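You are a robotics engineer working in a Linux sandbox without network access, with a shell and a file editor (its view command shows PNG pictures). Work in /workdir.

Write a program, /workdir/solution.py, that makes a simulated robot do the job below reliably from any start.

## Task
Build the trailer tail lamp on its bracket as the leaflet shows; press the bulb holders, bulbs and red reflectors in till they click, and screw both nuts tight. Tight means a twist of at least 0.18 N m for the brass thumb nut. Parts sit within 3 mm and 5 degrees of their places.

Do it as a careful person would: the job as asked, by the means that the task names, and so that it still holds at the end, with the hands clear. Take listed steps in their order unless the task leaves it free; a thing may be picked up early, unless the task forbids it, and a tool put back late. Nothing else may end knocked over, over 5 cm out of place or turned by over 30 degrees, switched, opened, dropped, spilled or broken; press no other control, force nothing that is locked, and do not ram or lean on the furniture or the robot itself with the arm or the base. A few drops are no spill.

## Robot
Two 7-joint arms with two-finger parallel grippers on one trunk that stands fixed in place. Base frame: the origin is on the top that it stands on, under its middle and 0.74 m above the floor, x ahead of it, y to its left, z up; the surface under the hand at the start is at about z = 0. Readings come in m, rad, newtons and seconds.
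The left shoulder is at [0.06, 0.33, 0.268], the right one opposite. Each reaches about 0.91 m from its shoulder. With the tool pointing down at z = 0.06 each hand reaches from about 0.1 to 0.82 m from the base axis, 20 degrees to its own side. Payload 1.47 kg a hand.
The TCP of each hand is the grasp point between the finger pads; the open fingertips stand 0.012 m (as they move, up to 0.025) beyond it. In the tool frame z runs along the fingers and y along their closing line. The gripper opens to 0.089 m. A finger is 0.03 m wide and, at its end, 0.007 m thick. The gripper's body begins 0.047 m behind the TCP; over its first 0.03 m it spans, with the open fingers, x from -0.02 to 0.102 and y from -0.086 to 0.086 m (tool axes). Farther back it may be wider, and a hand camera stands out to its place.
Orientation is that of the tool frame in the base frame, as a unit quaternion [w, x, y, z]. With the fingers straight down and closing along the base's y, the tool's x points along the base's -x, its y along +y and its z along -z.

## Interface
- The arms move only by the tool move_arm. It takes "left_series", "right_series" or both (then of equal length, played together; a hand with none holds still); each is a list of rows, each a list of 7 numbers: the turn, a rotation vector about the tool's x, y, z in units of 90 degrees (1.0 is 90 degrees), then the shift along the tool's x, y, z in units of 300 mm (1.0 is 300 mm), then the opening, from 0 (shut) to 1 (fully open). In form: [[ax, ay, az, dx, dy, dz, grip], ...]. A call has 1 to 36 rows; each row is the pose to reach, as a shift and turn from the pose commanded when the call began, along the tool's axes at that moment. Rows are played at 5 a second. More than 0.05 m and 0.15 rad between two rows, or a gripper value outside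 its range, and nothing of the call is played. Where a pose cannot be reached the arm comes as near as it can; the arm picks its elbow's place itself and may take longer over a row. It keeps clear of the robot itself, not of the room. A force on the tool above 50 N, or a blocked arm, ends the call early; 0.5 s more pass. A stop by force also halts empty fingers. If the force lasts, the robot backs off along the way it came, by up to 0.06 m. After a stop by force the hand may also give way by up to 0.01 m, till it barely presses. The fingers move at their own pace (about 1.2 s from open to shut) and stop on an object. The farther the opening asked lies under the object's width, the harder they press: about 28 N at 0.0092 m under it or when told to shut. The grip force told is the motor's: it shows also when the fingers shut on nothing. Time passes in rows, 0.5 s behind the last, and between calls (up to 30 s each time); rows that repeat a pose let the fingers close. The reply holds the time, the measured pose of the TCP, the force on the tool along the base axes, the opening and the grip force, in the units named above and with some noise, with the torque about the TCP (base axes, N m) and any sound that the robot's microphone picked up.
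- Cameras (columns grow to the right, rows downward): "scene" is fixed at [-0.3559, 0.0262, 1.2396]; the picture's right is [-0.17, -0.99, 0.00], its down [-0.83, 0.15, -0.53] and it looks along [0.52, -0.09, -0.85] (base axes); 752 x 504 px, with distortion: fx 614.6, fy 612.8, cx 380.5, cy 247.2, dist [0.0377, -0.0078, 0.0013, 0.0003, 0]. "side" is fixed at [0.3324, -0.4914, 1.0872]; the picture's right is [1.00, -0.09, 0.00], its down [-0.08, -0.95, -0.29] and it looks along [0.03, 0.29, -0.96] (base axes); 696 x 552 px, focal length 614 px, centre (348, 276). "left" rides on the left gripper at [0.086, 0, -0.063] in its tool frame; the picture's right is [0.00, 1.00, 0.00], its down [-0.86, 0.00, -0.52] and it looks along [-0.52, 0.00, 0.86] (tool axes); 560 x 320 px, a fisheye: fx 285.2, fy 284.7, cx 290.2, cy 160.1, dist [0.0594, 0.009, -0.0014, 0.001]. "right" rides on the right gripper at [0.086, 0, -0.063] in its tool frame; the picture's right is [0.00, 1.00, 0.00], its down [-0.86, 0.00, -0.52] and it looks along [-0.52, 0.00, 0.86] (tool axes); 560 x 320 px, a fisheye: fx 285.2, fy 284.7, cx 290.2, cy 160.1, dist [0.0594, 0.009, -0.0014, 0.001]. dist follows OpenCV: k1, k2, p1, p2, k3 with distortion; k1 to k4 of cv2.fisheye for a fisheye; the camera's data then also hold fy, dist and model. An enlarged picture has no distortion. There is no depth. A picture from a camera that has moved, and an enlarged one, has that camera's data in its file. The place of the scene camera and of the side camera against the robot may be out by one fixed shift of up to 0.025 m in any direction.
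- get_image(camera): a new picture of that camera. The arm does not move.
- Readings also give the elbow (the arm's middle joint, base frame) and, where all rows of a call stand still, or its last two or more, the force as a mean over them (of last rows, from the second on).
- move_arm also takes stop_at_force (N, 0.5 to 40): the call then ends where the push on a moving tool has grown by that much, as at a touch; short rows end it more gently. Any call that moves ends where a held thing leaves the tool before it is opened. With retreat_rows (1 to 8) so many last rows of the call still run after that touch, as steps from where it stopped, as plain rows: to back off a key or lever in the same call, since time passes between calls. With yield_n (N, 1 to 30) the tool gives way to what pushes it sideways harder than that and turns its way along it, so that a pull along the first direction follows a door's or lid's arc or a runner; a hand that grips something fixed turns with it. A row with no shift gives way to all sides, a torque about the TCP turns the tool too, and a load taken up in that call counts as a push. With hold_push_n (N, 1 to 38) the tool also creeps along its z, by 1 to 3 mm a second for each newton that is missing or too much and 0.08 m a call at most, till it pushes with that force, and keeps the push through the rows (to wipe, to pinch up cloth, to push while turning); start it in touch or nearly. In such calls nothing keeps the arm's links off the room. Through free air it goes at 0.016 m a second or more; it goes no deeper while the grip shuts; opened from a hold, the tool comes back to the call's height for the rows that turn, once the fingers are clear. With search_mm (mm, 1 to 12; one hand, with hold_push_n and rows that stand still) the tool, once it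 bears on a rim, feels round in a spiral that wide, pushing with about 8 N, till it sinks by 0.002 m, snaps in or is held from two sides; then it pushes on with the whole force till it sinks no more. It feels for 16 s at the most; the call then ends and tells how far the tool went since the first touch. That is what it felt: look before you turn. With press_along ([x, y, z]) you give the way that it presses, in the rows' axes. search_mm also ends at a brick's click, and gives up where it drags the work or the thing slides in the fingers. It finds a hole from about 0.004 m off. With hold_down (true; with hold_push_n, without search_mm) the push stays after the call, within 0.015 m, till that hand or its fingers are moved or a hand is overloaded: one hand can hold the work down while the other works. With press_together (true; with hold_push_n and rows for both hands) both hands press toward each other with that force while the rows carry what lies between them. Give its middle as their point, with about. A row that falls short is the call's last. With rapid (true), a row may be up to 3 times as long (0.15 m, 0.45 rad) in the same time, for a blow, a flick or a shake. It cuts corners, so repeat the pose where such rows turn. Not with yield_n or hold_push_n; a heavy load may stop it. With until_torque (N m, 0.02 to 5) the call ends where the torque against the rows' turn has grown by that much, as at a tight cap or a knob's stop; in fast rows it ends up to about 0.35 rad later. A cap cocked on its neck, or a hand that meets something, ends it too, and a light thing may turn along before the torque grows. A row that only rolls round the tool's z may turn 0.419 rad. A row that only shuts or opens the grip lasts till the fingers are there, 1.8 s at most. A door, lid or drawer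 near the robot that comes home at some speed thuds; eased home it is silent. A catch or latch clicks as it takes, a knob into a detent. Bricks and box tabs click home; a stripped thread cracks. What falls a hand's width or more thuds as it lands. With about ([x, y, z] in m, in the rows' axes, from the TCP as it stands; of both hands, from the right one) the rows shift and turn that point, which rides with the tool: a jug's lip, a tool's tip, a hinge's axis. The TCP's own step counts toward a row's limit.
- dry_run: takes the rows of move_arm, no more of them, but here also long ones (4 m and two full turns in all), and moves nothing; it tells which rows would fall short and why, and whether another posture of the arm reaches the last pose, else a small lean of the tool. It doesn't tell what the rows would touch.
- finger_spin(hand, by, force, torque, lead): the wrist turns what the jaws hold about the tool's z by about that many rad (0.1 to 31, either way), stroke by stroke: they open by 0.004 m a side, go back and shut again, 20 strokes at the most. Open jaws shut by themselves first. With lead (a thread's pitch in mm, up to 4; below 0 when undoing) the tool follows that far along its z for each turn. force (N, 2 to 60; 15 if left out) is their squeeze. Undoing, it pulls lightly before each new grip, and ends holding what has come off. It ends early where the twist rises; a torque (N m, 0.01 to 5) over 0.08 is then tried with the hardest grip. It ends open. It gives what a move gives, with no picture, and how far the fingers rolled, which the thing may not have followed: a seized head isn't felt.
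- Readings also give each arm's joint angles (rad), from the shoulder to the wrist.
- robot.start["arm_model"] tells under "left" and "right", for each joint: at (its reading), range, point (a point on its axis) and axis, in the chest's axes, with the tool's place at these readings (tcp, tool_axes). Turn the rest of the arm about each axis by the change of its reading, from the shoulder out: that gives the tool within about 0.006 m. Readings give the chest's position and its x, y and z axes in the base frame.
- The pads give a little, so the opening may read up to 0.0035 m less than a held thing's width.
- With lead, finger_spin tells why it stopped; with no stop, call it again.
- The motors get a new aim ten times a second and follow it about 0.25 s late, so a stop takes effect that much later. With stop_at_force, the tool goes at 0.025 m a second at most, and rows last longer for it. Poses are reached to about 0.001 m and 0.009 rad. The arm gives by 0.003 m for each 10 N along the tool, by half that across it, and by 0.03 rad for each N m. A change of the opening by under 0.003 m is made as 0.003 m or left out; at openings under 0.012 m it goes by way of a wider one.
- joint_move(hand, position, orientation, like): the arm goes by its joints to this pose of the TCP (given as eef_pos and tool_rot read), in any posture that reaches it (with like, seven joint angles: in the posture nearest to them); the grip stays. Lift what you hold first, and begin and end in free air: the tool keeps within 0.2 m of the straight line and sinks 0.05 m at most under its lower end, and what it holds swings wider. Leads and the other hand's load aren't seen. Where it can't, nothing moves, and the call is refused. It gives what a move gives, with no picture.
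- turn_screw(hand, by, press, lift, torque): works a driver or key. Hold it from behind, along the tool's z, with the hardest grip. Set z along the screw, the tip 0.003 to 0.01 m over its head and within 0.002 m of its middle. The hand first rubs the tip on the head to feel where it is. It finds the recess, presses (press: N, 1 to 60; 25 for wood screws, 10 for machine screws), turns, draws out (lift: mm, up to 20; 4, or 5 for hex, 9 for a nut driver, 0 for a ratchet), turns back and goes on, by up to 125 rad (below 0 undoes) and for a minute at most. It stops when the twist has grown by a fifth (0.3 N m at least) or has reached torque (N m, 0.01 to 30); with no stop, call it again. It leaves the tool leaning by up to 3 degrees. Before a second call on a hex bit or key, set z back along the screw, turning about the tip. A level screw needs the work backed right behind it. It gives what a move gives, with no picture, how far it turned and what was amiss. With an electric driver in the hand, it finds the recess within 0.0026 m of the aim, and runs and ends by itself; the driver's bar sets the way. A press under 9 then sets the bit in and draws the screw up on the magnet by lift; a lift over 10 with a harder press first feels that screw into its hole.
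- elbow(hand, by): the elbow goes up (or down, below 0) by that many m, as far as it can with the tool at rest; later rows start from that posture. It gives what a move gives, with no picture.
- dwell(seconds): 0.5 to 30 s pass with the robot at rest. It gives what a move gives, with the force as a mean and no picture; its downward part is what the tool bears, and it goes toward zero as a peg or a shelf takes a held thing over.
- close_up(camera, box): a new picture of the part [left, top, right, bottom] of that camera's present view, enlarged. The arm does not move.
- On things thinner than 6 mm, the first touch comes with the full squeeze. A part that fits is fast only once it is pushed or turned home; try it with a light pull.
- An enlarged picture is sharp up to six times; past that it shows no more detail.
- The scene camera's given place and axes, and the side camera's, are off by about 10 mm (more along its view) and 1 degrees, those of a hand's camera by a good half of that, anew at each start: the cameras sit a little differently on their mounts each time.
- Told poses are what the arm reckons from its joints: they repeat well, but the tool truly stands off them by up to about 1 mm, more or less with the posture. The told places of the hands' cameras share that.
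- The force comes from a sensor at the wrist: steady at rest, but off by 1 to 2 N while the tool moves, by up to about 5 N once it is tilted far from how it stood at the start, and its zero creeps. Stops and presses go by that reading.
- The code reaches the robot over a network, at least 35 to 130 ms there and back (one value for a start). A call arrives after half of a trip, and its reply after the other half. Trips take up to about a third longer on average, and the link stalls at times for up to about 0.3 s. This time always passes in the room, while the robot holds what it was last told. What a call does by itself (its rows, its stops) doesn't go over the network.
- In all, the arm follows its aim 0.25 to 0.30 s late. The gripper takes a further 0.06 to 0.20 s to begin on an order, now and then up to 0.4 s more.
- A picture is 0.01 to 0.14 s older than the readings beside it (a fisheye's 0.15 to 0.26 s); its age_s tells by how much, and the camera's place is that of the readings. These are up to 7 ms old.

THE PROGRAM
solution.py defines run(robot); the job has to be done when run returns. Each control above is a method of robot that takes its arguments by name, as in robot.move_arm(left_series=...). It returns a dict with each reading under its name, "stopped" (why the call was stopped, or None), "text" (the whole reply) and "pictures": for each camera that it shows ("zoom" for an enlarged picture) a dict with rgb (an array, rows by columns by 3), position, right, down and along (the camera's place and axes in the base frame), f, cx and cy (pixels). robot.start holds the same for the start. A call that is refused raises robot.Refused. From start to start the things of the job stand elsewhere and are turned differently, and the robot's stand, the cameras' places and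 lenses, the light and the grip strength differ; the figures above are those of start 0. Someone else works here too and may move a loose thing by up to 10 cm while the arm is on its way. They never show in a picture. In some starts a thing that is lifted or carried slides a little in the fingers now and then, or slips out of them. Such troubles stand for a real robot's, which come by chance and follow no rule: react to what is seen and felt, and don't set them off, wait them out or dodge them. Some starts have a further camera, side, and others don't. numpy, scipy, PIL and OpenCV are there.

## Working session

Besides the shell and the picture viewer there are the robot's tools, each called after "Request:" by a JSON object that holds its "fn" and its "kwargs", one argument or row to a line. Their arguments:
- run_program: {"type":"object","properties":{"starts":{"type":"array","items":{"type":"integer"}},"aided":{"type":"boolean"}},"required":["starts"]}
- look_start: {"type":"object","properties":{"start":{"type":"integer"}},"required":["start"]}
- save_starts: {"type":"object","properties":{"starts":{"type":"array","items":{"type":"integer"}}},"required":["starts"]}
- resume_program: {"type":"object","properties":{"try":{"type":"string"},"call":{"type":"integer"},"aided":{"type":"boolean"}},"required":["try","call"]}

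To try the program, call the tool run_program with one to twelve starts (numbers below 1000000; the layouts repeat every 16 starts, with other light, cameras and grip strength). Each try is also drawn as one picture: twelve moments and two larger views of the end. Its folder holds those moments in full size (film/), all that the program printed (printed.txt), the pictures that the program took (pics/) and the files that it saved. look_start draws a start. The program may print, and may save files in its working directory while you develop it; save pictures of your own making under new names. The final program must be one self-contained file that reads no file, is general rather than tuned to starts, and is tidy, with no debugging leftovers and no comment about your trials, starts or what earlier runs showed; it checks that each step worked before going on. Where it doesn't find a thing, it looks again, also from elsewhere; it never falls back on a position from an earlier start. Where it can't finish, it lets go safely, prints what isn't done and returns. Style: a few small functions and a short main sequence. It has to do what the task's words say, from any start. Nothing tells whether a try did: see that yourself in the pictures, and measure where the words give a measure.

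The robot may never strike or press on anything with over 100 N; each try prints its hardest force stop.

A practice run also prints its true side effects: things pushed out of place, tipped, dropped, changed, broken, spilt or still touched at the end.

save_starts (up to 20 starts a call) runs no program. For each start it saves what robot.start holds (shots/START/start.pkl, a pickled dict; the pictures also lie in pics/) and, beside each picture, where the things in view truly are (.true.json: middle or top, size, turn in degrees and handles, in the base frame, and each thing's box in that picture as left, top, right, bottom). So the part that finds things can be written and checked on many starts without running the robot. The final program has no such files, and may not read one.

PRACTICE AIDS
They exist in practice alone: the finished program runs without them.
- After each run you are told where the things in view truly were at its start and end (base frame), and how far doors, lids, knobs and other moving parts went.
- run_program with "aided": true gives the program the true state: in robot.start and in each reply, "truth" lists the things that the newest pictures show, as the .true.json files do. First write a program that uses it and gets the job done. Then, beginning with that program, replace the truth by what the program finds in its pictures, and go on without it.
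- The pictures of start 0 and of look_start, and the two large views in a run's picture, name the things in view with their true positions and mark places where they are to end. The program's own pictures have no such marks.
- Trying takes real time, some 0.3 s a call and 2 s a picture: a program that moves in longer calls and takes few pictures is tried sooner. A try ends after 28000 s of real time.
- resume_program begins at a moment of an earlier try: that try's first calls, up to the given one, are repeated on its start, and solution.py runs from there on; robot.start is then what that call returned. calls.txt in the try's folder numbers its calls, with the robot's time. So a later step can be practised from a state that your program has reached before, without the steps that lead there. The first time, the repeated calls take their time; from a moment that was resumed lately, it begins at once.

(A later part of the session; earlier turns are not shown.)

View /tmp/nuts.png

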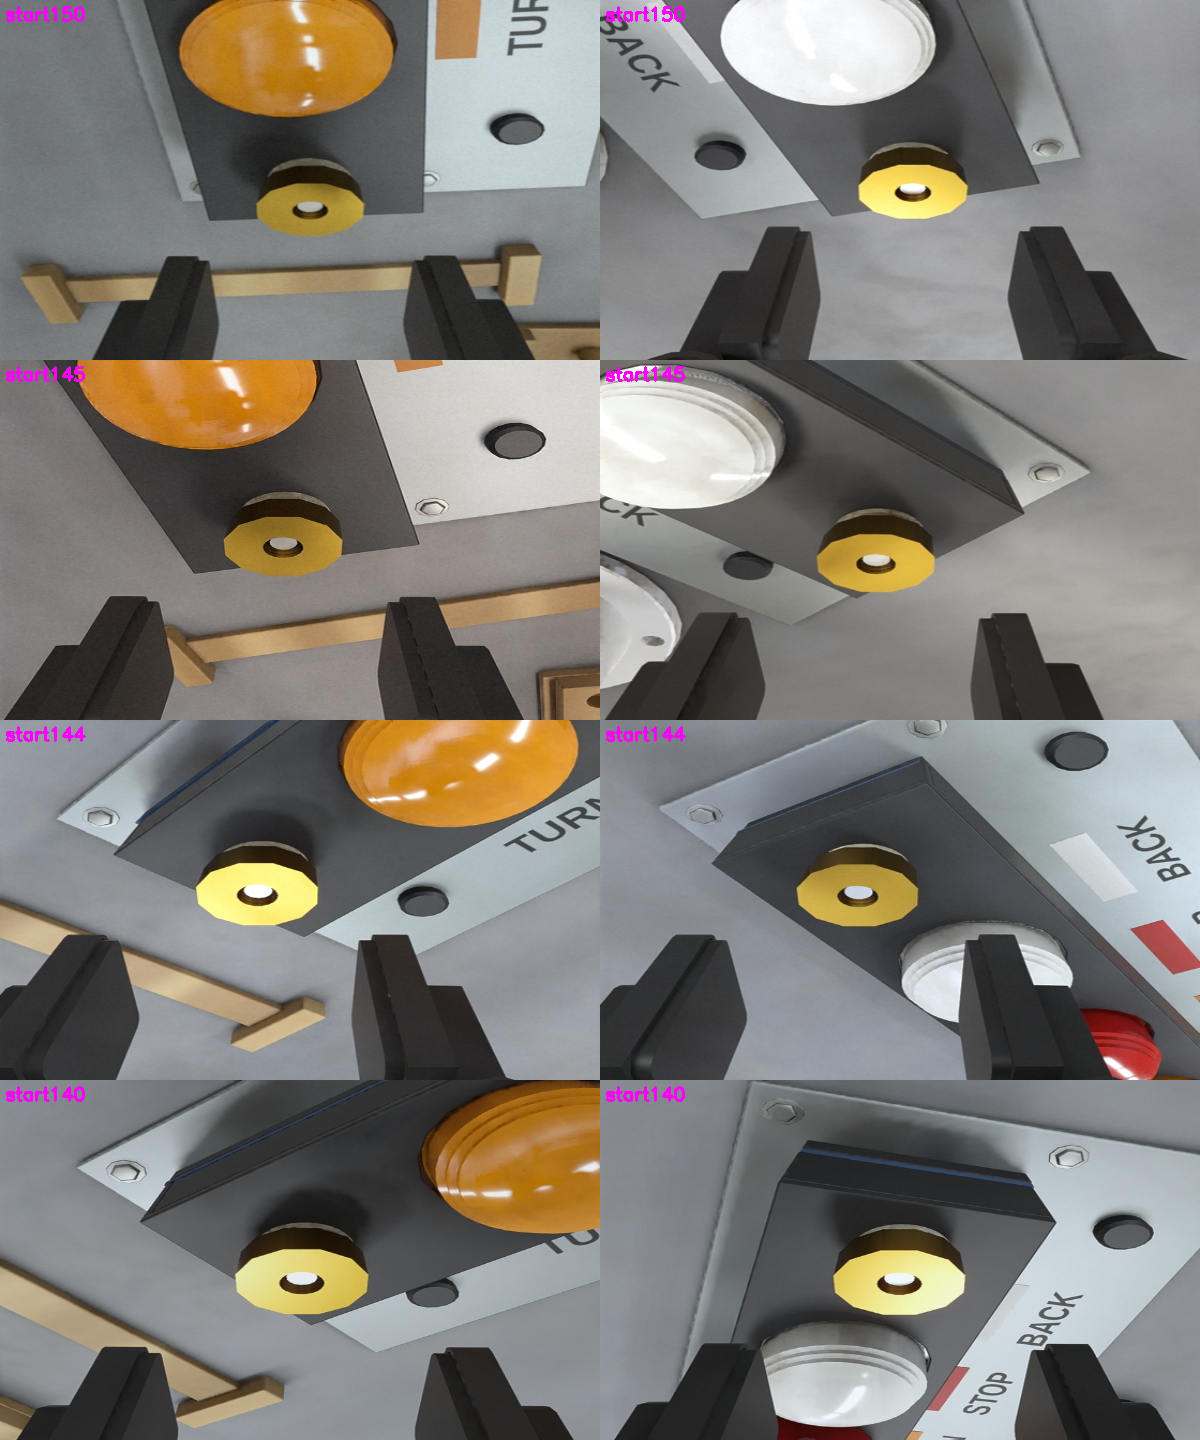

